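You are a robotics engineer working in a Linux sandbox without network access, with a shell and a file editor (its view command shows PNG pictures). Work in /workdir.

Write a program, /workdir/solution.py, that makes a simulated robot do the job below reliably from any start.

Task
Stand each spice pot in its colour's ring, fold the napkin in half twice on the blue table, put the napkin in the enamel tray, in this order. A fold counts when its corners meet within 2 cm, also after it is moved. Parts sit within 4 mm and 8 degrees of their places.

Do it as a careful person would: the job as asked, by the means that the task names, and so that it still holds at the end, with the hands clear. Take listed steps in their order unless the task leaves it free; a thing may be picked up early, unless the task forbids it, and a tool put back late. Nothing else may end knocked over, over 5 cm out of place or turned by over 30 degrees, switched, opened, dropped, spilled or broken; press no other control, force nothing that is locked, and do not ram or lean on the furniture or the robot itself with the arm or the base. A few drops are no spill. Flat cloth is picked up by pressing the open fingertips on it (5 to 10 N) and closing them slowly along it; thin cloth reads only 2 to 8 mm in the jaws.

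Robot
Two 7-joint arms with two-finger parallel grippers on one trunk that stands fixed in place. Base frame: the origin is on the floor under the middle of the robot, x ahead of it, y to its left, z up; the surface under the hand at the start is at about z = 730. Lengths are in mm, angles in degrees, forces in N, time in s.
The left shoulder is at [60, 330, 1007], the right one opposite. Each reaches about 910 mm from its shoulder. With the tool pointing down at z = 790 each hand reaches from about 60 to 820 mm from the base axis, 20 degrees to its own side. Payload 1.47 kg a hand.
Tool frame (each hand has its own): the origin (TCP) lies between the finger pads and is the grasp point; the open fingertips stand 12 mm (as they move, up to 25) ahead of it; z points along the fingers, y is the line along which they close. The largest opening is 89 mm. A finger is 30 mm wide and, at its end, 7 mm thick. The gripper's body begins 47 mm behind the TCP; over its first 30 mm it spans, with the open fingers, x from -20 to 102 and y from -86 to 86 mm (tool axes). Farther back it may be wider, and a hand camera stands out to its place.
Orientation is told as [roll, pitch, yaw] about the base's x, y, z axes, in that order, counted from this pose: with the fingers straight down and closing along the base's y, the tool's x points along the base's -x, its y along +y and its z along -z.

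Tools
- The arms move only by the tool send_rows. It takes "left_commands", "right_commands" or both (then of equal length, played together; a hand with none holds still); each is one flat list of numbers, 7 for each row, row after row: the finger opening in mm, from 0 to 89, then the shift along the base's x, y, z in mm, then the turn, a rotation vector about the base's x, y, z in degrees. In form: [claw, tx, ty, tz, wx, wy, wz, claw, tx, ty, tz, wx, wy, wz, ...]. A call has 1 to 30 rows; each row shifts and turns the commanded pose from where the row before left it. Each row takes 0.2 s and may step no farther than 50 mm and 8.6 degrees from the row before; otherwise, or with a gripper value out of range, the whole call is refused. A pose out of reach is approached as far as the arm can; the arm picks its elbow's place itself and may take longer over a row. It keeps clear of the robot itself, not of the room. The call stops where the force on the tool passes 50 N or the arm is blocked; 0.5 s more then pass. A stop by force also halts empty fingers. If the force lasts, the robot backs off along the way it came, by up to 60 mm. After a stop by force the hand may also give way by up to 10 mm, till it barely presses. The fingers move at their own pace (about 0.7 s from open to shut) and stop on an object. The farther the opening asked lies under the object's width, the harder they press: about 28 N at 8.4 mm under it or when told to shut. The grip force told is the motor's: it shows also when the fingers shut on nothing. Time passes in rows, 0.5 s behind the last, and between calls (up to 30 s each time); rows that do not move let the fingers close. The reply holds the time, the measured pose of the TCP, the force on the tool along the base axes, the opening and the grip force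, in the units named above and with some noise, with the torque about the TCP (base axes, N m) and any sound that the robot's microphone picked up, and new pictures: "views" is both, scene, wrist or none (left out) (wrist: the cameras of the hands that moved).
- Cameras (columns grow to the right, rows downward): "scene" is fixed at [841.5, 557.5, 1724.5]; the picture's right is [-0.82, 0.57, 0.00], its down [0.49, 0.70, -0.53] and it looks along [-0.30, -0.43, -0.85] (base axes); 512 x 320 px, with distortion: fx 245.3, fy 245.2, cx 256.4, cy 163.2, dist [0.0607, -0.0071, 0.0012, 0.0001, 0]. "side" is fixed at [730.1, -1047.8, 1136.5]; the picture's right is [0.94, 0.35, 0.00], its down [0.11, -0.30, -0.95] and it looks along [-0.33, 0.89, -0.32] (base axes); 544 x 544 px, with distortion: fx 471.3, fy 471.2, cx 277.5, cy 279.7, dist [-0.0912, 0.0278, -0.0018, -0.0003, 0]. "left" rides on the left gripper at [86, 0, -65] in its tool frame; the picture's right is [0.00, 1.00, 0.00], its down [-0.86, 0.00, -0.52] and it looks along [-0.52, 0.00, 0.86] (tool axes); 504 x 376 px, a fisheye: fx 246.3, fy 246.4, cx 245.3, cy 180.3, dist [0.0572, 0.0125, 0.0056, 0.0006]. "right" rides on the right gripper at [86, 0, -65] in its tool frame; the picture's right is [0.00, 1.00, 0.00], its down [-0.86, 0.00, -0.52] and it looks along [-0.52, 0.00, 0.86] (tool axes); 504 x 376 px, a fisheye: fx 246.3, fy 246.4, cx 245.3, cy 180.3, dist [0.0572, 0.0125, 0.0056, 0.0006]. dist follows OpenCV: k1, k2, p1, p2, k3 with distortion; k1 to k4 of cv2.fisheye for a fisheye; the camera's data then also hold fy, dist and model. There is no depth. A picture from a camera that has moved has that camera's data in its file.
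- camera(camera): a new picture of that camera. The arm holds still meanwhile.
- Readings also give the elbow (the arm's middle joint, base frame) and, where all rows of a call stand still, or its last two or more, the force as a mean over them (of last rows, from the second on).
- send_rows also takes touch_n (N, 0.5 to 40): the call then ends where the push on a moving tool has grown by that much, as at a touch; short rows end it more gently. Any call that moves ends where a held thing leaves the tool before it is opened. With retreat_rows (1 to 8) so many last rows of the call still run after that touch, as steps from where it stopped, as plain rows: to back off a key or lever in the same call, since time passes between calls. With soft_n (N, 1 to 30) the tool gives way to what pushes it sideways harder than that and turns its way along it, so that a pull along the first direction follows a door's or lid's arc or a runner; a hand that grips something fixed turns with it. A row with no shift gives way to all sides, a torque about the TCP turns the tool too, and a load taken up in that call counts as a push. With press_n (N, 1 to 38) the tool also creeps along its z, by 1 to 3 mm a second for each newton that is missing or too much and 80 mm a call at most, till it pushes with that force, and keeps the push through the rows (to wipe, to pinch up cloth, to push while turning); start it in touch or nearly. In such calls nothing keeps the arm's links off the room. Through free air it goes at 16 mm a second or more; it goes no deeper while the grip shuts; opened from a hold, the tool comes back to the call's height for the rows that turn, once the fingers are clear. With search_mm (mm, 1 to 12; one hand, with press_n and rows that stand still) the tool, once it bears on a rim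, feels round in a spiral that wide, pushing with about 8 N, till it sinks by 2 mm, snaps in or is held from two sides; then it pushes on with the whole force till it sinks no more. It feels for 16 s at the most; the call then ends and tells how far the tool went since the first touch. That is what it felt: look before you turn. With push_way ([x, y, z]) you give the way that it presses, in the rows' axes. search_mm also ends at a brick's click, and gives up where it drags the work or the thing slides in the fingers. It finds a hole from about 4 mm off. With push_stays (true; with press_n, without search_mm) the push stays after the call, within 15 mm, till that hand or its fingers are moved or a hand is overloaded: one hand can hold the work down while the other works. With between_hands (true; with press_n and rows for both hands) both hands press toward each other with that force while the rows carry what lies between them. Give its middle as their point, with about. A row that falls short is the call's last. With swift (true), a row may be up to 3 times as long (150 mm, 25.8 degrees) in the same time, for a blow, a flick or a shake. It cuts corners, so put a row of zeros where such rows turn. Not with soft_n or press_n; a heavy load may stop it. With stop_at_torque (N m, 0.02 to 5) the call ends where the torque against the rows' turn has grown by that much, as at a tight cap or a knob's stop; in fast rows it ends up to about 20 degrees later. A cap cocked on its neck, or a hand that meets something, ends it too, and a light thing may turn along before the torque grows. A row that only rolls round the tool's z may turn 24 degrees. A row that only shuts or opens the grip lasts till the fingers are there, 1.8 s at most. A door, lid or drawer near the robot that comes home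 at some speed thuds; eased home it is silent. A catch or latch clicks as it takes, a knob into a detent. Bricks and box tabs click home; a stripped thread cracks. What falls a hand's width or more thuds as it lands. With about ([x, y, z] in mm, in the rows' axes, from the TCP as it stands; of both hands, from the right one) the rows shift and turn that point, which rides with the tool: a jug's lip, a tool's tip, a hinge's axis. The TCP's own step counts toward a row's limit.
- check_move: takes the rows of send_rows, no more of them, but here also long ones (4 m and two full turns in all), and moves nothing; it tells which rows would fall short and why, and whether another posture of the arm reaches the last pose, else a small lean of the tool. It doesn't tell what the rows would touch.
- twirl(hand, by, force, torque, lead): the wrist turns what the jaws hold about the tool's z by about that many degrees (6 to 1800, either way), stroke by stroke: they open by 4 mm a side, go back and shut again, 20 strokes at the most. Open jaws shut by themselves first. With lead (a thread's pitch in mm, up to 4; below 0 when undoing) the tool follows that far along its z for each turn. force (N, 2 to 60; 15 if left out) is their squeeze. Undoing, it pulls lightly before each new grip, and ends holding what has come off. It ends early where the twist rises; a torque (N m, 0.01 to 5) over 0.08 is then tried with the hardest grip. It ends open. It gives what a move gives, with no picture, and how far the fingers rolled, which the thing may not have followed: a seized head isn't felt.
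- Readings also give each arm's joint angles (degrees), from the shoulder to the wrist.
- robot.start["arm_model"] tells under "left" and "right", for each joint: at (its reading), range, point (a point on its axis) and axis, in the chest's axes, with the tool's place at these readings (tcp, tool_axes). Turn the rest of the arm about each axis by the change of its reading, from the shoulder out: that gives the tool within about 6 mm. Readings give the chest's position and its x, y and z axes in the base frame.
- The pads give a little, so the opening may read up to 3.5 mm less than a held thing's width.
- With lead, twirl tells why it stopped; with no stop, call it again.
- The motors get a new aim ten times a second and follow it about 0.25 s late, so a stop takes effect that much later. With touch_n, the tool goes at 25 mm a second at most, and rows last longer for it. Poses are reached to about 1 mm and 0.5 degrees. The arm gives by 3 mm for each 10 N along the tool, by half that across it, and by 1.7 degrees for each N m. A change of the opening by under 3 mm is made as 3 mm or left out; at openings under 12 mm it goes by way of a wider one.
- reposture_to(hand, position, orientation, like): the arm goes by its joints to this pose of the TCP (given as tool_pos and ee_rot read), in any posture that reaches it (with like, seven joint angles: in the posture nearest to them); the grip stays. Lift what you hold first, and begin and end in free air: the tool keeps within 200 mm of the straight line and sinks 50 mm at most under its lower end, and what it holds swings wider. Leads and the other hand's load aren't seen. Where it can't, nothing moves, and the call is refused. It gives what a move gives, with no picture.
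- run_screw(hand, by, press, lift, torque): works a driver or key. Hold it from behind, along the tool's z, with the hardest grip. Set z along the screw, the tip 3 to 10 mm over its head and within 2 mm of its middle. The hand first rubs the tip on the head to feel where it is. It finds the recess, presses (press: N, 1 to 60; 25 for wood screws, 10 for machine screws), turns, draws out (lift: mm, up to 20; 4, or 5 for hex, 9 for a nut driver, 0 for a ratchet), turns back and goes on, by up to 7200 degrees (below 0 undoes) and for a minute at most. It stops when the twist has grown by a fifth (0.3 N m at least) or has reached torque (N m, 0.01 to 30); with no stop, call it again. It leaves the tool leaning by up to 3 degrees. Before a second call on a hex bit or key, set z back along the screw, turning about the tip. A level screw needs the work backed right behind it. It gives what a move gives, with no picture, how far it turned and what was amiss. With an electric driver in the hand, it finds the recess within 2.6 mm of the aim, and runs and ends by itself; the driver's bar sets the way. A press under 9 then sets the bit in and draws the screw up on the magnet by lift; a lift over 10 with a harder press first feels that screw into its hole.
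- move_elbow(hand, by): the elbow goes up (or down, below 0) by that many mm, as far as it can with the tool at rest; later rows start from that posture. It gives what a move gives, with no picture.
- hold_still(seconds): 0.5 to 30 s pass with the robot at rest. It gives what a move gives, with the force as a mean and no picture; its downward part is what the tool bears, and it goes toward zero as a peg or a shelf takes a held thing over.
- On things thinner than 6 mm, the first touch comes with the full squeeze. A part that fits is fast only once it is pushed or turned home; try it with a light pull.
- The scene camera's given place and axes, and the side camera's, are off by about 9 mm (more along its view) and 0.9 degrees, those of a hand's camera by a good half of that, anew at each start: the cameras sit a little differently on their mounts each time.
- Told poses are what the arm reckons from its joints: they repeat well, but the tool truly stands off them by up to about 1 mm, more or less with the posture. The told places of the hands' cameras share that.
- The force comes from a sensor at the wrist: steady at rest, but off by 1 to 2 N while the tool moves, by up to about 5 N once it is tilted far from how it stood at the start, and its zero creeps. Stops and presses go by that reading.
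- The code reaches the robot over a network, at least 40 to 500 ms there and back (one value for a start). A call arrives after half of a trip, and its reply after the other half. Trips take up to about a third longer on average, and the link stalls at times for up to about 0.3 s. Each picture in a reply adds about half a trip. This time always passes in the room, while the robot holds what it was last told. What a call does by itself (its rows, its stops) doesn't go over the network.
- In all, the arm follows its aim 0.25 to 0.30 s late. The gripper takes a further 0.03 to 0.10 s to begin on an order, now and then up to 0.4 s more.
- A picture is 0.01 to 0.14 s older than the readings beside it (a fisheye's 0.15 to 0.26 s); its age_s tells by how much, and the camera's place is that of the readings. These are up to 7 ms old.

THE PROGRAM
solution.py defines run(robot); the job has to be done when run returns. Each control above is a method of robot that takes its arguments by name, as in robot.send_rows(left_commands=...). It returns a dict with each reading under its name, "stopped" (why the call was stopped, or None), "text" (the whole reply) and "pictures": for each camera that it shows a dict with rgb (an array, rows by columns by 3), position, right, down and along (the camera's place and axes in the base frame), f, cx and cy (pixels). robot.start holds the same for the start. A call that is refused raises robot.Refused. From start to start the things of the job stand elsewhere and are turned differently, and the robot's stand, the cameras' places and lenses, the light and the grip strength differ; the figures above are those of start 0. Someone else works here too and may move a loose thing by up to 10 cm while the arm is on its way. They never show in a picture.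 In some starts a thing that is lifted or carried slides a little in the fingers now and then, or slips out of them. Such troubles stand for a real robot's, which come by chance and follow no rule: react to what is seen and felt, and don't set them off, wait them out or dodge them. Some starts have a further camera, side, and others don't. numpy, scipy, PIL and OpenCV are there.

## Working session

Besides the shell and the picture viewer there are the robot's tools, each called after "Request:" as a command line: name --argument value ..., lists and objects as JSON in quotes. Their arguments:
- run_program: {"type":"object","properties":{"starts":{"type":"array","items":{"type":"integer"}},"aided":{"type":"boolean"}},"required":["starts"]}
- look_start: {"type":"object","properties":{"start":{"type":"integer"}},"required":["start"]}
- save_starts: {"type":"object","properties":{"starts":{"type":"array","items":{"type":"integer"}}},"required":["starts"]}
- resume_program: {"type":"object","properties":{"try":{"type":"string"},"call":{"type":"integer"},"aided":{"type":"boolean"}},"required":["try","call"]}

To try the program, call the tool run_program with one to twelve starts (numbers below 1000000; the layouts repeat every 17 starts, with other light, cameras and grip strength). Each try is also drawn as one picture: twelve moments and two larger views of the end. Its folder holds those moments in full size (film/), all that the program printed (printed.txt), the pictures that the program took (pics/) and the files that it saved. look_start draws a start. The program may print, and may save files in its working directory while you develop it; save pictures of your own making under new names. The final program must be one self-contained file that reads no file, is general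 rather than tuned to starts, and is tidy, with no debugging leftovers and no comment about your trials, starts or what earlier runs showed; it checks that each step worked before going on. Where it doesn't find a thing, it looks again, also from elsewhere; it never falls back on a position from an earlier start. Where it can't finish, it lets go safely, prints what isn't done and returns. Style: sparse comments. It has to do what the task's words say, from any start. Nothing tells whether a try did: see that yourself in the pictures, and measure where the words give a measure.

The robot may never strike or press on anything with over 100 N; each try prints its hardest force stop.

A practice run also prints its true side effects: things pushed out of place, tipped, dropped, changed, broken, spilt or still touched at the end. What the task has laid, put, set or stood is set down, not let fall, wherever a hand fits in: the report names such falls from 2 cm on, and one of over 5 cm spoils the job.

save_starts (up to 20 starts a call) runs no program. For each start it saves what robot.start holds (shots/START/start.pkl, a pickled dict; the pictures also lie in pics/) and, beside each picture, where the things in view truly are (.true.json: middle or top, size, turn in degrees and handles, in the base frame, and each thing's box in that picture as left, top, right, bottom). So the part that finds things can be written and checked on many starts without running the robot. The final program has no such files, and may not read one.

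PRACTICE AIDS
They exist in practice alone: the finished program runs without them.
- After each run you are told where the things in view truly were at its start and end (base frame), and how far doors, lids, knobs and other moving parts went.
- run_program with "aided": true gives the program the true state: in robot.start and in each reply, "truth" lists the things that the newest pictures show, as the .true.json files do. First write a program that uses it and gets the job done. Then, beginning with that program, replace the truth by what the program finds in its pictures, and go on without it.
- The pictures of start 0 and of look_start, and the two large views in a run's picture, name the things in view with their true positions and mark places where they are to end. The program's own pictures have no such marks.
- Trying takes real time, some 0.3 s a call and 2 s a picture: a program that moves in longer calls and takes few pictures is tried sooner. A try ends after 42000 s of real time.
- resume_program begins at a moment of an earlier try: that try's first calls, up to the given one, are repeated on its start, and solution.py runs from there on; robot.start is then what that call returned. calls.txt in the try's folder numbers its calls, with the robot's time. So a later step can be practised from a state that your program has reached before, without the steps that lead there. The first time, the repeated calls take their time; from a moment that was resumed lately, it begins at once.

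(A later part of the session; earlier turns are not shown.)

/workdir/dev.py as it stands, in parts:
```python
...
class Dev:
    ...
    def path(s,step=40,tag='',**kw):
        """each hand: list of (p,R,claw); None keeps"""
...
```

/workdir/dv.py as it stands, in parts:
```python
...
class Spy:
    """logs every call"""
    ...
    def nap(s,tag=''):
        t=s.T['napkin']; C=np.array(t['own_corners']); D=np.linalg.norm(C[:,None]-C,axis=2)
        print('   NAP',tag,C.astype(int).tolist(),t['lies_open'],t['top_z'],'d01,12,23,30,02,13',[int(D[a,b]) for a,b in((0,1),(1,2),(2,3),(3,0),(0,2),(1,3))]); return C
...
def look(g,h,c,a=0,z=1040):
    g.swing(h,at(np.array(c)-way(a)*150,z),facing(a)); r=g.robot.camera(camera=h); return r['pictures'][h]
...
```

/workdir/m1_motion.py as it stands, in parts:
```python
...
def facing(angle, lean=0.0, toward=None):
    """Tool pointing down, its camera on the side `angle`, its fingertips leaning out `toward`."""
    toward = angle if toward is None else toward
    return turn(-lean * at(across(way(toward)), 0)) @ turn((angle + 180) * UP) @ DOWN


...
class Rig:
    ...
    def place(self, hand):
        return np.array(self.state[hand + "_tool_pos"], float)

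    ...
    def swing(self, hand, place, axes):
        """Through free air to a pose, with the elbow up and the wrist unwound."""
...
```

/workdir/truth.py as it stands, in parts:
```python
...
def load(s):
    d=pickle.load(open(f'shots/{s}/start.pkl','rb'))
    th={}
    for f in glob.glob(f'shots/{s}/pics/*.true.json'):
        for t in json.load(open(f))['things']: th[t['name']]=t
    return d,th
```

View /workdir/v/m.png

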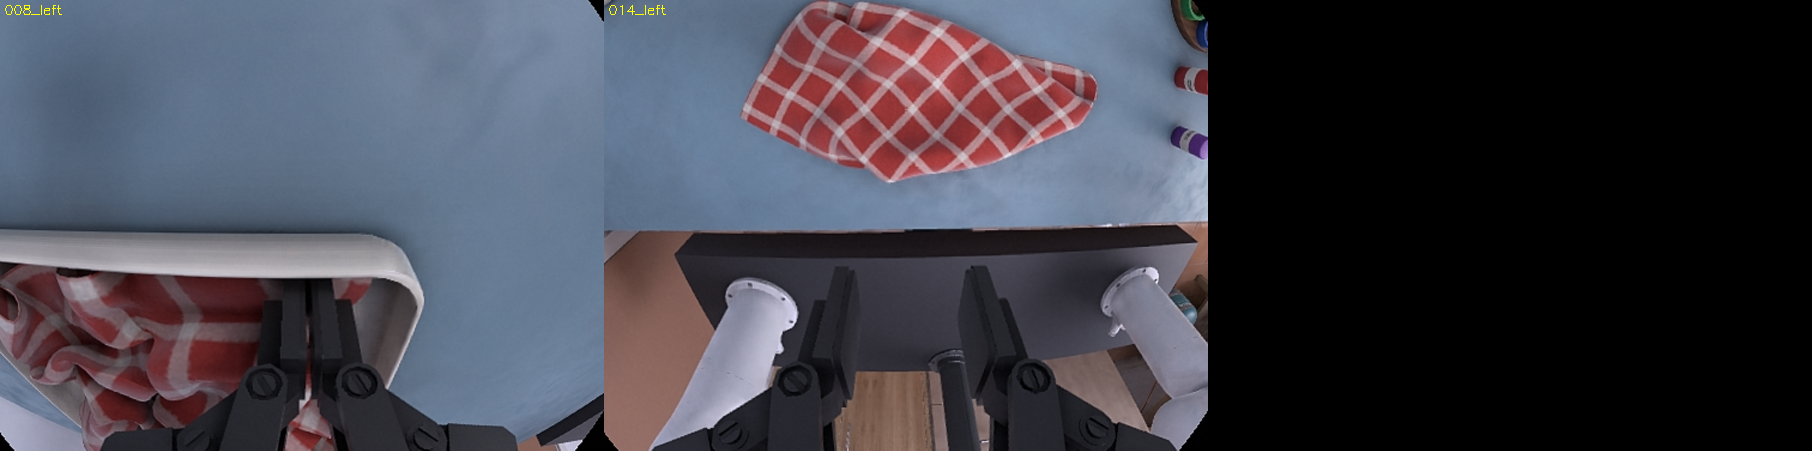

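```bash
cd /workdir; ls; cat m1_motion.py; cat dv.py
```

```text
__pycache__
cam.py
dev.py
dump.py
dump2.py
dv.py
kin.py
last.sh
lat.py
m1_motion.py
map.py
mont.py
orth.py
pics
runs
shots
show.sh
solution.py
start0
t1.py
t2.py
t3.py
truth.py
v
zoom.py
import numpy as np
import cv2
from scipy import ndimage as ndi
from scipy.optimize import least_squares, linear_sum_assignment
from scipy.spatial.transform import Rotation

HANDS = ("left", "right")
SIDE = {"left": 1, "right": -1}
DOWN = np.diag([-1.0, 1.0, -1.0])
UP = np.array([0.0, 0.0, 1.0])
OPEN = 88


class Trouble(Exception):
    pass


def norm(v):
    return float(np.linalg.norm(v))


def unit(v):
    return np.asarray(v, float) / (norm(v) + 1e-9)


def heading(v):
    return float(np.degrees(np.arctan2(v[1], v[0])))


def way(angle):
    return np.array([np.cos(np.radians(angle)), np.sin(np.radians(angle))])


def across(v):
    return np.array([-v[1], v[0]])


def wrap(angle, period=360):
    return (angle + period / 2) % period - period / 2


def at(xy, z):
    return np.array([xy[0], xy[1], z], float)


def turn(vector):
    return Rotation.from_rotvec(vector, degrees=True).as_matrix()


def facing(angle, lean=0.0, toward=None):
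    """Tool pointing down, its camera on the side `angle`, its fingertips leaning out `toward`."""
    toward = angle if toward is None else toward
    return turn(-lean * at(across(way(toward)), 0)) @ turn((angle + 180) * UP) @ DOWN


def reach_of_tips(opening):
    return float(np.interp(opening, [0, 20, 40, 60, 75, 89], [25, 26, 24.8, 21.7, 17.6, 12.5]))


class Arm:
    def __init__(self, model, start):
        axes, chest = np.array(start["chest axes"], float), np.array(start["chest position"], float)
        self.zero, self.range = np.array(model["at"], float), np.array(model["range"], float)
        self.points = np.array(model["point"]) @ axes + chest
        self.axes = np.array([unit(a) for a in np.array(model["axis"]) @ axes])
        self.tcp = np.array(model["tcp"]) @ axes + chest
        self.tool = (np.array(model["tool_axes"]) @ axes).T
        self.shoulder = self.points[1]

    def forward(self, q):
        R, t, points, axes = np.eye(3), np.zeros(3), [], []
        for point, axis, angle in zip(self.points, self.axes, q - self.zero):
            points.append(R @ point + t)
            axes.append(R @ axis)
            Q = cv2.Rodrigues(axes[-1] * np.radians(angle))[0]
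            R, t = Q @ R, Q @ (t - points[-1]) + points[-1]
        return R @ self.tcp + t, R @ self.tool, np.array(points), np.array(axes)

    def posture(self, p, R):
        """Joint angles with the elbow up for this pose, or None."""
        q = np.array([heading(p - self.shoulder) * np.sign(self.axes[0, 2]), 10, 0, 100, 0, 70, 0.0])
        _, now, _, axes = self.forward(q)
        q[6] = Rotation.from_matrix(R @ now.T).as_rotvec(degrees=True) @ axes[6]
        freedom = np.array([1, 1, 0.02, 1, 1, 1, 1])
        for _ in range(40):
            x, now, points, axes = self.forward(q)
            error = np.r_[p - x, 200 * Rotation.from_matrix(R @ now.T).as_rotvec()]
            if norm(error) < 1:
                q[6] = wrap(q[6])
                return q
            J = np.vstack([np.cross(axes, x - points).T, 200 * axes.T])
            dq = np.degrees(freedom * (J.T @ np.linalg.solve(J * freedom @ J.T + 200 * np.eye(6), error)))
            q += dq * min(1, 20 / np.abs(dq).max())
            q[:6] = np.clip(q[:6], self.range[:6, 0] + 3, self.range[:6, 1] - 3)
            q[3] = max(q[3], 28)
        return None

    def reaches(self, p, R, wrist=165):
        q = self.posture(p, R)
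        return q is not None and abs(q[6]) < wrist


class Rig:
    def __init__(self, robot):
        self.robot, self.state = robot, robot.start
        self.arm = {h: Arm(robot.start["arm_model"][h], robot.start) for h in HANDS}
        self.claw = {h: OPEN if self.gap(h) > 80 else self.gap(h) * (self.gap(h) > 15) for h in HANDS}

    def place(self, hand):
        return np.array(self.state[hand + "_tool_pos"], float)

    def axes(self, hand):
        return Rotation.from_euler("xyz", self.state[hand + "_ee_rot"], degrees=True).as_matrix() @ DOWN

    def gap(self, hand):
        return self.state[hand + "_finger_gap"]

    def force(self, hand):
        return np.array(self.state[hand + "_contact_force"], float)

    def joints(self, hand):
        return np.array(self.state[hand + "_joint angles"], float)

    def rows(self, rows, **options):
        """Plays rows; tells whether they all ran."""
        for hand, table in rows.items():
            table = np.array(table, float).reshape(-1, 7)
            self.claw[hand] = table[-1, 0]
            options[hand + "_commands"] = table.ravel().tolist()
        self.state = self.robot.send_rows(**options)
        return not self.state["stopped"] and "out of reach" not in self.state["text"]

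    def move(self, paths, step=45, **options):
        """Each hand runs through its list of (place, axes, opening); what is left out stays."""
        now = {h: (self.place(h), self.axes(h), self.claw[h]) for h in paths}
        rows = {h: [] for h in paths}
        for goals in zip(*paths.values()):
            legs = {}
            for hand, goal in zip(paths, goals):
                goal = [a if b is None else b for a, b in zip(now[hand], [*goal, None, None])]
                spin = Rotation.from_matrix(goal[1] @ now[hand][1].T).as_rotvec(degrees=True)
                legs[hand] = np.r_[np.asarray(goal[0], float) - now[hand][0], spin]
                now[hand] = goal
            n = int(np.ceil(max(max(norm(d[:3]) / step, norm(d[3:]) / 8, 1) for d in legs.values())))
            for hand, leg in legs.items():
                rows[hand] += [[now[hand][2], *(leg / n)]] * n
        count = len(next(iter(rows.values())))
        return all(self.rows({h: r[k:k + 30] for h, r in rows.items()}, **options) for k in range(0, count, 30))

    def go(self, hand, place=None, axes=None, opening=None, **options):
        return self.move({hand: [(place, axes, opening)]}, **options)

    def grip(self, hands, opening, **options):
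        return self.rows({h: [[opening, 0, 0, 0, 0, 0, 0]] * 2 for h in hands}, **options)

    def swing(self, hand, place, axes):
        """Through free air to a pose, with the elbow up and the wrist unwound."""
        place = np.asarray(place, float)
        q = self.arm[hand].posture(place, axes)
        if q is None:
            return False
        q[6] = np.clip(q[6], -172, 172)
        rot = Rotation.from_matrix(axes @ DOWN).as_euler("xyz", degrees=True)
        try:
            self.state = self.robot.reposture_to(
                hand=hand, position=place.tolist(), orientation=rot.tolist(), like=q.tolist())
        except self.robot.Refused:
            return False
        return not self.state["stopped"] and norm(self.place(hand) - place) < 8
import sys,time,glob,numpy as np
src=''.join(open(f).read()+'\n\n' for f in sorted(glob.glob('/workdir/m[0-9]_*.py')))
exec(compile(src,'lib','exec'))
np.set_printoptions(precision=1,suppress=True,linewidth=200)
class Spy:
    """logs every call"""
    def __init__(s,robot,path='log.txt'):
        s.r=robot; s.start=robot.start; s.Refused=robot.Refused; s.T={}; s.take(robot.start); sys.stdout=open(path,'w',buffering=1); s.n=0
    def take(s,r):
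        for t in r.get('truth',[]): s.T[t['name']]=t
    def __getattr__(s,name):
        f=getattr(s.r,name)
        def call(**kw):
            t=time.time(); s.n+=1
            try: r=f(**kw)
            except s.Refused as e: print(s.n,name,'REFUSED',str(e)[:200]); raise
            s.take(r)
            if 'left_tool_pos' in r:
                hs=[h for h in('left','right') if h+'_commands' in kw or kw.get('hand')==h]
                o=' '.join(f'{k}={v}' for k,v in kw.items() if k in('press_n','touch_n','search_mm'))
                print(s.n,name[:4],o,f"{time.time()-t:.0f}s t{r['t']:.0f}",(r['stopped'] or '')[:60],*[f"|{h[0]} {np.round(r[h+'_tool_pos']).astype(int)} y{r[h+'_ee_rot'][2]:.0f} F{np.round(r[h+'_contact_force']).astype(int)} gap{r[h+'_finger_gap']} g{r[h+'_gripper_force']:.0f}"+(f" q{np.round(r[h+'_joint angles']).astype(int)}" if name!='send_rows' else '') for h in hs])
                for l in r['text'].split('\n'):
                    if not l.startswith(('stopped in','t:','left_','right_','chest','left joints','right joints')): print('     >',l[:200])
            return r
        return call
    def nap(s,tag=''):
        t=s.T['napkin']; C=np.array(t['own_corners']); D=np.linalg.norm(C[:,None]-C,axis=2)
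        print('   NAP',tag,C.astype(int).tolist(),t['lies_open'],t['top_z'],'d01,12,23,30,02,13',[int(D[a,b]) for a,b in((0,1),(1,2),(2,3),(3,0),(0,2),(1,3))]); return C
def both(g,c,zs,w,phi=90,claw=None,**kw):
    """zs: list of (offset along normal, z)"""
    u=way(phi); n=-across(u)
    return g.move({h:[(at(np.array(c)+n*x+SIDE[h]*w*u,z),facing(phi+(0 if h=='left' else 180)),claw) for x,z in zs] for h in HANDS},**kw)
def half(g): return norm(g.place('left')-g.place('right'))/2
def stretch(g,n=25,f=1.5):
    u=unit(g.place('left')-g.place('right'))*4
    g.rows({h:[[0,*(SIDE[h]*u),0,0,0]]*n for h in HANDS},touch_n=f); print('   span',2*half(g)); return half(g)-2
def pinch(g,G,c=36,z=731,force=7,rate=6.,above=50,last=12,look=False):
    """G: hand -> (centre, camera angle, drift)"""
    g.move({h:[(at(p,z+reach_of_tips(c)+d),facing(a),c) for d in(above,3)] for h,(p,a,u) in G.items()})
    g.rows({h:[[c,0,0,0,0,0,0]]*3 for h in G},press_n=force)
    ks=list(np.arange(c-rate,last-1,-rate))
    g.rows({h:[[k,u[0]*rate/2,u[1]*rate/2,reach_of_tips(k)-reach_of_tips(k+rate),0,0,0] for k in ks] for h,(p,a,u) in G.items()},press_n=force)
    g.grip(G,0,**({'views':'wrist'} if look else {}))
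def look(g,h,c,a=0,z=1040):
    g.swing(h,at(np.array(c)-way(a)*150,z),facing(a)); r=g.robot.camera(camera=h); return r['pictures'][h]
def let_go(g,U,c=40,lift=60):
    """U: hand -> outward direction"""
    g.rows({h:[[k,*(np.array(u)*c/6),0,0,0,0] for k in(c/3,2*c/3,c)]+[[c,*(np.array(u)*6),3,0,0,0]]*4+[[c,0,0,lift/2,0,0,0]]*2 for h,u in U.items()})
```

```bash
cd /workdir; cat solution.py; cat lat.py; cat cam.py; cat truth.py; cat show.sh; cat orth.py; cat mont.py; nproc; free -g
```

```text
import sys; sys.path.insert(0,'/workdir')
from dv import *
def run(robot):
    S=Spy(robot); g=Rig(S); C=S.nap()[:,:2]; t=S.T['linen tray']; c=np.array(t['top'][:2]); a=t['yaw']; u=way(a); v=across(u)
    g.swing('right',[380,-380,1000],facing(-90))
    p=c+90*u-80*v
    g.swing('left',at(p,930),facing(a))
    pinch(g,{'left':(p,a,v*0)},c=36,z=735,look=True); S.nap()
    p=g.place('left')
    g.move({'left':[(p+[0,0,60],),([560,280,1120],facing(-30)),([400,400,1200],facing(0))]}); S.nap()
    g.move({'left':[([400,330,1160],),([400,-90,775],),([400,-110,760],)]}); S.nap()
    let_go(g,{'left':[0,-1]})
    g.go('left',[330,100,1000],views='wrist'); S.nap()
import numpy as np, cv2
from scipy import ndimage as ndi
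from cam import *
def top_view(pic,x0,x1,y0,y1,z=731,res=1.0):
    X,Y=np.meshgrid(np.arange(x0,x1,res),np.arange(y0,y1,res),indexing='ij')
    uv=project(pic,np.stack([X,Y,np.full_like(X,z)],-1)).astype(np.float32)
    return cv2.remap(pic['rgb'].astype(np.float32),uv[...,0],uv[...,1],cv2.INTER_CUBIC).clip(0,255)
def cloth_mask(im):
    L=np.log(cv2.GaussianBlur(im,(0,0),1.0)+6)
    rb=L[...,0]-L[...,2]; rg=L[...,0]-L[...,1]; gb=L[...,1]-L[...,2]
    red=(rg>0.4)&(gb<0.25)
    red=ndi.binary_opening(red,iterations=2)
    near=cv2.dilate(red.astype(np.uint8),cv2.getStructuringElement(cv2.MORPH_ELLIPSE,(33,33)))>0
    m=near&(rb>-0.08)&(im.sum(-1)>150)&(gb<0.25)
    m=ndi.binary_fill_holes(ndi.binary_opening(m,iterations=1))
    lab,n=ndi.label(m); k=1+np.argmax(ndi.sum(red,lab,range(1,n+1)))
    return lab==k,rg
def cells(mask,rg):
    w=mask.astype(np.float32); loc=cv2.GaussianBlur(rg*w,(0,0),12)/(cv2.GaussianBlur(w,(0,0),12)+1e-6)
    c=ndi.binary_opening(mask&(rg>0.85*loc),iterations=2)
    lab,n=ndi.label(c); out=[]
    for k,s in enumerate(ndi.find_objects(lab)):
        P=np.argwhere(lab[s]==k+1)+[s[0].start,s[1].start]
        if not 350<len(P)<1500: continue
        (cx,cy),(a,b),ang=cv2.minAreaRect(P.astype(np.float32))
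        if min(a,b)<13 or max(a,b)>46: continue
        out.append((*P.mean(0),np.radians(ang),len(P)/((a+1)*(b+1)),len(P)))
    return np.array(out)
def lattice(C,pitch=40):
    P=C[:,:2]; best={}; used=set()
    for s in np.argsort(-C[:,3]):
        if s in used: continue
        u=pitch*np.array([np.cos(C[s,2]),np.sin(C[s,2])]); G={(0,0):s}; B={(0,0):np.array([u,[-u[1],u[0]]])}; todo=[(0,0)]
        while todo:
            ij=todo.pop(0)
            for ax,sg in((0,1),(0,-1),(1,1),(1,-1)):
                nb=(ij[0]+sg*(ax==0),ij[1]+sg*(ax==1))
                if nb in G: continue
                d=np.linalg.norm(P-(P[G[ij]]+sg*B[ij][ax]),axis=1); k=int(d.argmin())
                if d[k]>11 or k in G.values(): continue
                G[nb]=k; b=B[ij].copy(); v=sg*(P[k]-P[G[ij]])+b[ax]; b[ax]=pitch*v/np.linalg.norm(v); B[nb]=b; todo.append(nb)
        used|=set(G.values())
        if len(G)>len(best): best=G
    return {ij:P[k] for ij,k in best.items()}
import numpy as np, cv2
def project(pic, P):
    P=np.asarray(P,float); d=P-np.asarray(pic['position'],float)
    x,y,z=d@np.asarray(pic['right']),d@np.asarray(pic['down']),d@np.asarray(pic['along'])
    k=pic['dist']
    if pic['model']=='fisheye':
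        r=np.hypot(x,y)+1e-9; t=np.arctan2(r,z); t2=t*t
        td=t*(1+t2*(k[0]+t2*(k[1]+t2*(k[2]+t2*k[3]))))
        u,v=td*x/r,td*y/r
    else:
        z=np.maximum(z,1e-3); a,b=x/z,y/z; r2=a*a+b*b
        g=1+r2*(k[0]+r2*(k[1]+r2*k[4]))
        u=a*g+2*k[2]*a*b+k[3]*(r2+2*a*a); v=b*g+k[2]*(r2+2*b*b)+2*k[3]*a*b
    return np.stack([pic['f']*u+pic['cx'],pic['fy']*v+pic['cy']],-1)
def ortho(pic,x0,x1,y0,y1,z,res=1.0):
    xs=np.arange(x1,x0,-res); ys=np.arange(y1,y0,-res)
    X,Y=np.meshgrid(xs,ys,indexing='ij')
    uv=project(pic,np.stack([X,Y,np.full_like(X,z)],-1)).astype(np.float32)
    return cv2.remap(pic['rgb'],uv[...,0],uv[...,1],cv2.INTER_CUBIC)
import json
from PIL import Image
def loadpic(f):
    f=f[:-4] if f.endswith('.png') else f
    p=json.load(open(f+'.json')); p['rgb']=np.array(Image.open(f+'.png').convert('RGB'))
    for k in('position','right','down','along','dist'): p[k]=np.array(p[k],float)
    return p
import json,pickle,glob
def load(s):
    d=pickle.load(open(f'shots/{s}/start.pkl','rb'))
    th={}
    for f in glob.glob(f'shots/{s}/pics/*.true.json'):
        for t in json.load(open(f))['things']: th[t['name']]=t
    return d,th
R=$(/workdir/last.sh); echo $R; cut -c1-${3:-230} $R/log.txt; cd /workdir; python3 mont.py ${1:-4} ${2:-0.9} $(ls $R/pics/*.png | grep -v 000_)
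import sys; from cam import *; from mont import mont
x,y,r=map(float,sys.argv[1:4]); res=2*r/480
ims=[]
for f in sys.argv[4:]:
    im=ortho(loadpic(f),x-r,x+r,y-r,y+r,731,res)
    for k in range(0,480,int(round(50/res))): cv2.line(im,(k,0),(k,8),(0,0,0),1); cv2.line(im,(0,k),(8,k),(0,0,0),1)
    cv2.putText(im,f.split('/')[-1][:-4],(10,25),0,0.5,(255,255,0),1); ims.append(im)
mont(ims,'/workdir/v/m.png',min(4,len(ims)))
import sys, numpy as np, cv2
from PIL import Image
def mont(files,out,cols=3,scale=1.0,size=None):
    ims=[]
    for f in files:
        im=np.array(Image.open(f).convert('RGB')) if isinstance(f,str) else f
        if size: 
            k=min(size[0]/im.shape[1],size[1]/im.shape[0]); im=cv2.resize(im,None,fx=k,fy=k,interpolation=cv2.INTER_AREA if k<1 else cv2.INTER_CUBIC)
        elif scale!=1: im=cv2.resize(im,None,fx=scale,fy=scale,interpolation=cv2.INTER_AREA if scale<1 else cv2.INTER_CUBIC)
        im=im.copy()
        if isinstance(f,str): cv2.putText(im,f.split('/')[-1][:-4],(4,14),0,0.45,(255,255,0),1)
        ims.append(im)
    H=max(i.shape[0] for i in ims); W=max(i.shape[1] for i in ims)
    rows=(len(ims)+cols-1)//cols
    o=np.zeros((rows*H,cols*W,3),np.uint8)
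    for k,i in enumerate(ims): o[k//cols*H:k//cols*H+i.shape[0],k%cols*W:k%cols*W+i.shape[1]]=i
    Image.fromarray(o).save(out)
if __name__=='__main__':
    mont(sys.argv[3:],'/workdir/v/m.png',int(sys.argv[1]),size=(int(504*float(sys.argv[2])),int(376*float(sys.argv[2]))))
2
               total        used        free      shared  buff/cache   available
Mem:               3           0           3           0           0           3
Swap:              0           0           0
```

View /workdir/start0/pics/000_scene.png

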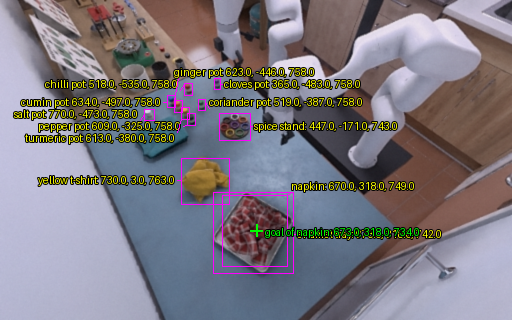

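```bash
cd /workdir; python3 - <<'E'
from truth import *
d,th=load(5)
for k,v in th.items(): print(k,{a:b for a,b in v.items() if a not in('box',)})
E
ls runs; ls runs/024_start5 runs/024_start5/*; cat dev.py
```

```text
spice stand {'name': 'spice stand', 'centre': [548.0, -306.0, 743.0], 'size': [154.0, 154.0, 26.0], 'yaw': -89.0, 'tilt': 0, 'foot_top_z': [730.0, 756.0]}
salt pot {'name': 'salt pot', 'centre': [447.0, -472.0, 758.0], 'size': [30.0, 30.0, 56.0], 'yaw': 93.0, 'tilt': 0, 'foot_top_z': [730.0, 786.0]}
pepper pot {'name': 'pepper pot', 'centre': [526.0, -462.0, 758.0], 'size': [30.0, 30.0, 56.0], 'yaw': -37.0, 'tilt': 0, 'foot_top_z': [730.0, 786.0]}
chilli pot {'name': 'chilli pot', 'centre': [431.0, -278.0, 758.0], 'size': [30.0, 30.0, 56.0], 'yaw': -115.0, 'tilt': 0, 'foot_top_z': [730.0, 786.0]}
turmeric pot {'name': 'turmeric pot', 'centre': [618.0, -467.0, 758.0], 'size': [30.0, 30.0, 56.0], 'yaw': 65.0, 'tilt': 0, 'foot_top_z': [730.0, 786.0]}
coriander pot {'name': 'coriander pot', 'centre': [743.0, -465.0, 758.0], 'size': [30.0, 30.0, 56.0], 'yaw': -32.0, 'tilt': 0, 'foot_top_z': [730.0, 786.0]}
cumin pot {'name': 'cumin pot', 'centre': [463.0, -546.0, 758.0], 'size': [30.0, 30.0, 56.0], 'yaw': -77.0, 'tilt': 0, 'foot_top_z': [730.0, 786.0]}
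ginger pot {'name': 'ginger pot', 'centre': [567.0, -519.0, 758.0], 'size': [30.0, 30.0, 56.0], 'yaw': -179.0, 'tilt': 0, 'foot_top_z': [730.0, 786.0]}
cloves pot {'name': 'cloves pot', 'centre': [350.0, -302.0, 758.0], 'size': [30.0, 30.0, 56.0], 'yaw': 116.0, 'tilt': 0, 'foot_top_z': [730.0, 786.0]}
napkin {'name': 'napkin', 'centre': [679.0, 411.0, 749.0], 'corners': [[718.0, 545.0, 735.0], [549.0, 447.0, 744.0], [634.0, 261.0, 735.0], [800.0, 366.0, 735.0]], 'top_z': 786.0, 'own_corners': [[565.0, 458.0, 735.0], [634.0, 261.0, 735.0], [787.0, 335.0, 735.0], [718.0, 545.0, 735.0]], 'lies_open': 0.39}
blue table {'name': 'blue table', 'top': [640.0, 45.0, 730.0], 'size': [1280.0, 860.0], 'yaw': -90.0}
linen tray {'name': 'linen tray', 'top': [681.0, 411.0, 734.0], 'size': [230.0, 230.0], 'yaw': -64.0}
folded teal t-shirt {'name': 'folded teal t-shirt', 'centre': [789.0, -269.0, 740.0], 'size': [189.0, 229.0, 21.0], 'yaw': -91.0, 'tilt': 0, 'foot_top_z': [728.0, 752.0]}
002_start1
003_start5
004_start5
005_start5
006_start5
007_start5
008_start5
009_start5
010_start5
011_start5
012_start5
013_start5
014_start5
015_start5
016_start5
017_start5
018_start5
019_start5
020_start5
021_start5
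022_start13
023_start5
024_start5
runs/024_start5/calls.txt
runs/024_start5/film.png
runs/024_start5/log.txt
runs/024_start5/printed.txt
runs/024_start5/solution.py

runs/024_start5:
calls.txt
film
film.png
log.txt
pics
printed.txt
solution.py

runs/024_start5/film:
00_0s.png
01_0s.png
02_6s.png
03_6s.png
04_11s.png
05_11s.png
06_19s.png
07_19s.png
08_27s.png
09_27s.png
10_32s.png
11_32s.png

runs/024_start5/pics:
000_left.json
000_left.png
000_right.json
000_right.png
000_scene.json
000_scene.png
000_side.json
000_side.png
008_left.json
008_left.png
014_left.json
014_left.png
import numpy as np, pickle, os, time, sys
from scipy.spatial.transform import Rotation as Rot
np.set_printoptions(precision=1,suppress=True,linewidth=200)
DOWN=np.diag([-1.,1,-1])
def ori(yaw=0,pitch=0,roll=0):
    return Rot.from_euler('ZYX',[yaw,pitch,roll],degrees=True).as_matrix()@DOWN
class Dev:
    def __init__(s,robot):
        s.robot=robot; s.r=robot.start; s.T={}; s.take(robot.start)
        s.claw={h:(0 if s.r[h+'_finger_gap']<12 else round(s.r[h+'_finger_gap'])) for h in('left','right')}
        s.n=0
    def take(s,r):
        if 'left_tool_pos' in r: s.r=r
        for t in r.get('truth',[]): s.T[t['name']]=t
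        return r
    def pose(s,h):
        r=s.r; return np.array(r[h+'_tool_pos']),Rot.from_euler('xyz',r[h+'_ee_rot'],degrees=True).as_matrix()@DOWN
    def log(s,hands,tag=''):
        r=s.r
        print(tag,'t',r['t'],(r['stopped'] or '')[:75],*[f"| {h[0]} {r[h+'_tool_pos']} y{r[h+'_ee_rot'][2]} F{r[h+'_contact_force']} gap {r[h+'_finger_gap']} g{r[h+'_gripper_force']}" for h in hands])
        for l in r['text'].split('\n'):
            if not l.startswith(('stopped in','t:','left_','right_','chest','left joints','right joints')): print('     >',l[:300])
    def rows(s,tag='',**kw):
        hands=[h for h in('left','right') if h in kw]
        for h in hands:
            a=np.array(kw.pop(h),float).reshape(-1,7); s.claw[h]=a[-1,0]; kw[h+'_commands']=a.ravel().tolist()
        t=time.time(); s.take(s.robot.send_rows(**kw)); s.log(hands,f'{tag} ({time.time()-t:.1f}s)')
        return s.r
    def path(s,step=40,tag='',**kw):
        """each hand: list of (p,R,claw); None keeps"""
        hands=[h for h in('left','right') if h in kw]; W={h:kw.pop(h) for h in hands}
        cur={h:(*s.pose(h),s.claw[h]) for h in hands}; out={h:[] for h in hands}
        for i in range(len(W[hands[0]])):
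            n=1;D={}
            for h in hands:
                w=list(W[h][i])+[None]*3; p0,R0,c0=cur[h]
                p=p0 if w[0] is None else np.array(w[0],float); R=R0 if w[1] is None else w[1]; c=c0 if w[2] is None else w[2]
                d=p-p0; v=Rot.from_matrix(R@R0.T).as_rotvec(degrees=True); D[h]=(d,v,c); cur[h]=(p,R,c)
                n=max(n,int(np.ceil(np.linalg.norm(d)/step)),int(np.ceil(np.linalg.norm(v)/8)))
            for h,(d,v,c) in D.items(): out[h]+=[[c,*(d/n),*(v/n)]]*n
        N=len(out[hands[0]]); views=kw.pop('views',None)
        for i in range(0,N,30):
            k=dict(kw)
            if views and i+30>=N: k['views']=views
            r=s.rows(tag=tag,**{h:out[h][i:i+30] for h in hands},**k)
            if r['stopped']: break
        return r
    def go(s,h,p=None,R=None,c=None,**kw): return s.path(**{h:[(p,R,c)]},**kw)
    def cam(s,c):
        r=s.robot.camera(camera=c); s.take(r); return r['pictures'][c]
    def nap(s):
        t=s.T['napkin']; print('   NAPKIN',t['own_corners'],t['lies_open'],t['top_z'],{k:v for k,v in t.items() if k not in('name','centre','corners','own_corners','lies_open','top_z','box')}); return np.array(t['own_corners'])
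    def tip(s,c): return float(np.interp(c,[0,20,40,60,89],[25,26,24.8,21.7,12.5]))
    def pinch(s,h,p,yaw,c=30,z=734,force=7,above=60,rate=4.,look=False):
        R=ori(yaw); p=np.array([p[0],p[1],z+s.tip(c)])
        s.path(**{h:[(p+[0,0,above],R,c),(p+[0,0,5],R,c)]})
        s.rows(**{h:[[c,0,0,0,0,0,0]]*3},press_n=force,tag='press',**({'views':'wrist'} if look else {}))
        s.rows(**{h:[[k,0,0,0,0,0,0] for k in list(np.arange(c-rate,0,-rate))+[0,0]]},press_n=force,tag='pinch')
def quiet():
    sys.stdout=open('log.txt','w',buffering=1)
def yaw_of(v): return float(np.degrees(np.arctan2(v[1],v[0])))
def unit(v): v=np.array(v,float); return v/np.linalg.norm(v)
def pinch2(d,G,c=36,z=731,force=7,rate=4.,look=False,above=50):
    """G: hand -> (centre xy, yaw, drift direction xy or zeros)"""
    W={}
    for h,(p,yaw,u) in G.items():
        R=ori(yaw); p=np.array([p[0],p[1],z+d.tip(c)]); W[h]=[(p+[0,0,above],R,c),(p+[0,0,3],R,c)]
    d.path(**W)
    d.rows(**{h:[[c,0,0,0,0,0,0]]*3 for h in G},press_n=force,tag='press',**({'views':'wrist'} if look else {}))
    ks=list(np.arange(c-rate,0,-rate))
    d.rows(**{h:[[k,u[0]*rate/2,u[1]*rate/2,0,0,0,0] for k in ks]+[[0,0,0,0,0,0,0]]*2 for h,(p,yaw,u) in G.items()},press_n=force,tag='pinch',**({'views':'wrist'} if look else {}))
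def both(d,pts,w=125,y=40,yaw=0,**kw): return d.path(left=[([x,y+w,z],ori(yaw)) for x,z in pts],right=[([x,y-w,z],ori(yaw)) for x,z in pts],**kw)
def half(d): return float(np.linalg.norm(d.pose('left')[0]-d.pose('right')[0])/2)
def stretch(d,n=25):
    d.rows(left=[[0,0,4,0,0,0,0]]*n,right=[[0,0,-4,0,0,0,0]]*n,touch_n=1.5,tag='stretch'); print('   span',2*half(d)); return half(d)-2
def both(d,pts,w=125,y=40,yaw=270,**kw): return d.path(left=[([x,y+w,z],ori(yaw)) for x,z in pts],right=[([x,y-w,z],ori(-yaw)) for x,z in pts],**kw)
def arc(a,b,hgt,n=10,z0=758,z1=762):
    out=[]
    for t in np.linspace(0,1,n+1)[1:]:
        s=(1-np.cos(np.pi*t))/2; p=np.array(a[:2])*(1-s)+np.array(b[:2])*s
        out.append([p[0],p[1],z0+(z1-z0)*s+hgt*np.sin(np.pi*t)])
    return out
def pinch3(d,G,c=72,z=732,force=7,rate=6.,look=False,above=40,last=12):
    W={}
    for h,(p,yaw,u) in G.items():
        R=ori(yaw); p=np.array([p[0],p[1],z+d.tip(c)]); W[h]=[(p+[0,0,above],R,c),(p+[0,0,3],R,c)]
    d.path(**W)
    d.rows(**{h:[[c,0,0,0,0,0,0]]*3 for h in G},press_n=force,tag='press')
    ks=list(np.arange(c-rate,last-1,-rate))
    d.rows(**{h:[[k,u[0]*rate/2,u[1]*rate/2,d.tip(k)-d.tip(k+rate),0,0,0] for k in ks] for h,(p,yaw,u) in G.items()},press_n=force,tag='gather',**({'views':'wrist'} if look else {})); d.nap()
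    d.rows(**{h:[[0,0,0,0,0,0,0]]*2 for h in G},tag='shut',**({'views':'wrist'} if look else {})); d.nap()
def rock(d,c,w,angles,phi=90,show=True,step=30):
    u=np.array([np.cos(np.radians(phi)),np.sin(np.radians(phi)),0]); n=np.cross(u,[0,0,1]); c=np.array(c,float)
    a0=0
    for a in angles:
        L=[];Rr=[]
        for b in np.linspace(a0,a,int(np.ceil(abs(a-a0)/6))+1)[1:]:
            Q=Rot.from_rotvec(np.radians(b)*n).as_matrix()
            L.append((c+Q@u*w,Q@ori(phi+180))); Rr.append((c-Q@u*w,Q@ori(phi)))
        d.path(left=L,right=Rr,step=step,tag=f'rock {a}'); a0=a
        if show: d.nap()
```

```bash
cd /workdir; cat > solution.py <<'E'
import sys; sys.path.insert(0,'/workdir')
from dv import *
def run(robot):
    S=Spy(robot); g=Rig(S); print(g.place('left'),g.place('right'),g.gap('left'))
    g.swing('right',[380,-380,1000],facing(-90))
    look(g,'left',[430,40],0,1080); C=S.nap()[:,:2]
E
python3 mont.py 4 0.9 $(ls runs/008_start5/pics/*left.png | grep -v 000_ | head -4) $(ls runs/010_start5/pics/*left.png | grep -v 000_ | tail -2) $(ls runs/011_start5/pics/*left.png | grep -v 000_ | tail -2)
```

```text
(no output)
```

Request:
resume_program --try "011_start5" --call 68 --aided true

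```text
start 5: the program ran to its end; ended at 156 s after 3 calls; force stops 0; side effects: none; picture: runs/025_start5/film.png
truly, at the start (base frame, mm): spice stand middle [548.0, -306.0, 743.0], turned -89.0 degrees; salt pot middle [447.0, -472.0, 758.0], turned 93.0 degrees; pepper pot middle [526.0, -462.0, 758.0], turned -37.0 degrees; chilli pot middle [431.0, -278.0, 758.0], turned -115.0 degrees; turmeric pot middle [618.0, -467.0, 758.0], turned 65.0 degrees; coriander pot middle [743.0, -465.0, 758.0], turned -32.0 degrees; cumin pot middle [463.0, -546.0, 758.0], turned -77.0 degrees; ginger pot middle [567.0, -519.0, 758.0], turned -179.0 degrees; cloves pot middle [350.0, -302.0, 758.0], turned 116.0 degrees; napkin middle [679.0, 411.0, 749.0], its own corners [[565.0, 458.0, 735.0], [634.0, 261.0, 735.0], [787.0, 335.0, 735.0], [718.0, 545.0, 735.0]], 39% lying open; blue table top [640.0, 45.0, 730.0], turned -90.0 degrees; linen tray top [681.0, 411.0, 734.0], turned -64.0 degrees; folded teal t-shirt middle [778.0, -262.0, 761.0], turned -89.0 degrees; folded teal t-shirt middle [789.0, -269.0, 740.0], turned -91.0 degrees
truly, at the end (base frame, mm): spice stand middle [548.0, -306.0, 743.0], turned -89.0 degrees; salt pot middle [447.0, -472.0, 758.0], turned 93.0 degrees; pepper pot middle [526.0, -462.0, 758.0], turned -37.0 degrees; chilli pot middle [431.0, -278.0, 758.0], turned -115.0 degrees; turmeric pot middle [618.0, -467.0, 758.0], turned 65.0 degrees; coriander pot middle [743.0, -465.0, 758.0], turned -32.0 degrees; cumin pot middle [463.0, -546.0, 758.0], turned -77.0 degrees; ginger pot middle [567.0, -519.0, 758.0], turned -179.0 degrees; cloves pot middle [350.0, -302.0, 758.0], turned 116.0 degrees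; napkin middle [379.0, 15.0, 731.0], its own corners [[232.0, 209.0, 731.0], [215.0, -117.0, 731.0], [513.0, -170.0, 731.0], [533.0, 143.0, 731.0]], 95% lying open; blue table top [640.0, 45.0, 730.0], turned -90.0 degrees; linen tray top [681.0, 411.0, 734.0], turned -64.0 degrees; inner sleeve middle [470.0, -665.0, 767.0], turned 0.0 degrees; outer sleeve middle [580.0, -695.0, 764.0], turned 0.0 degrees
```

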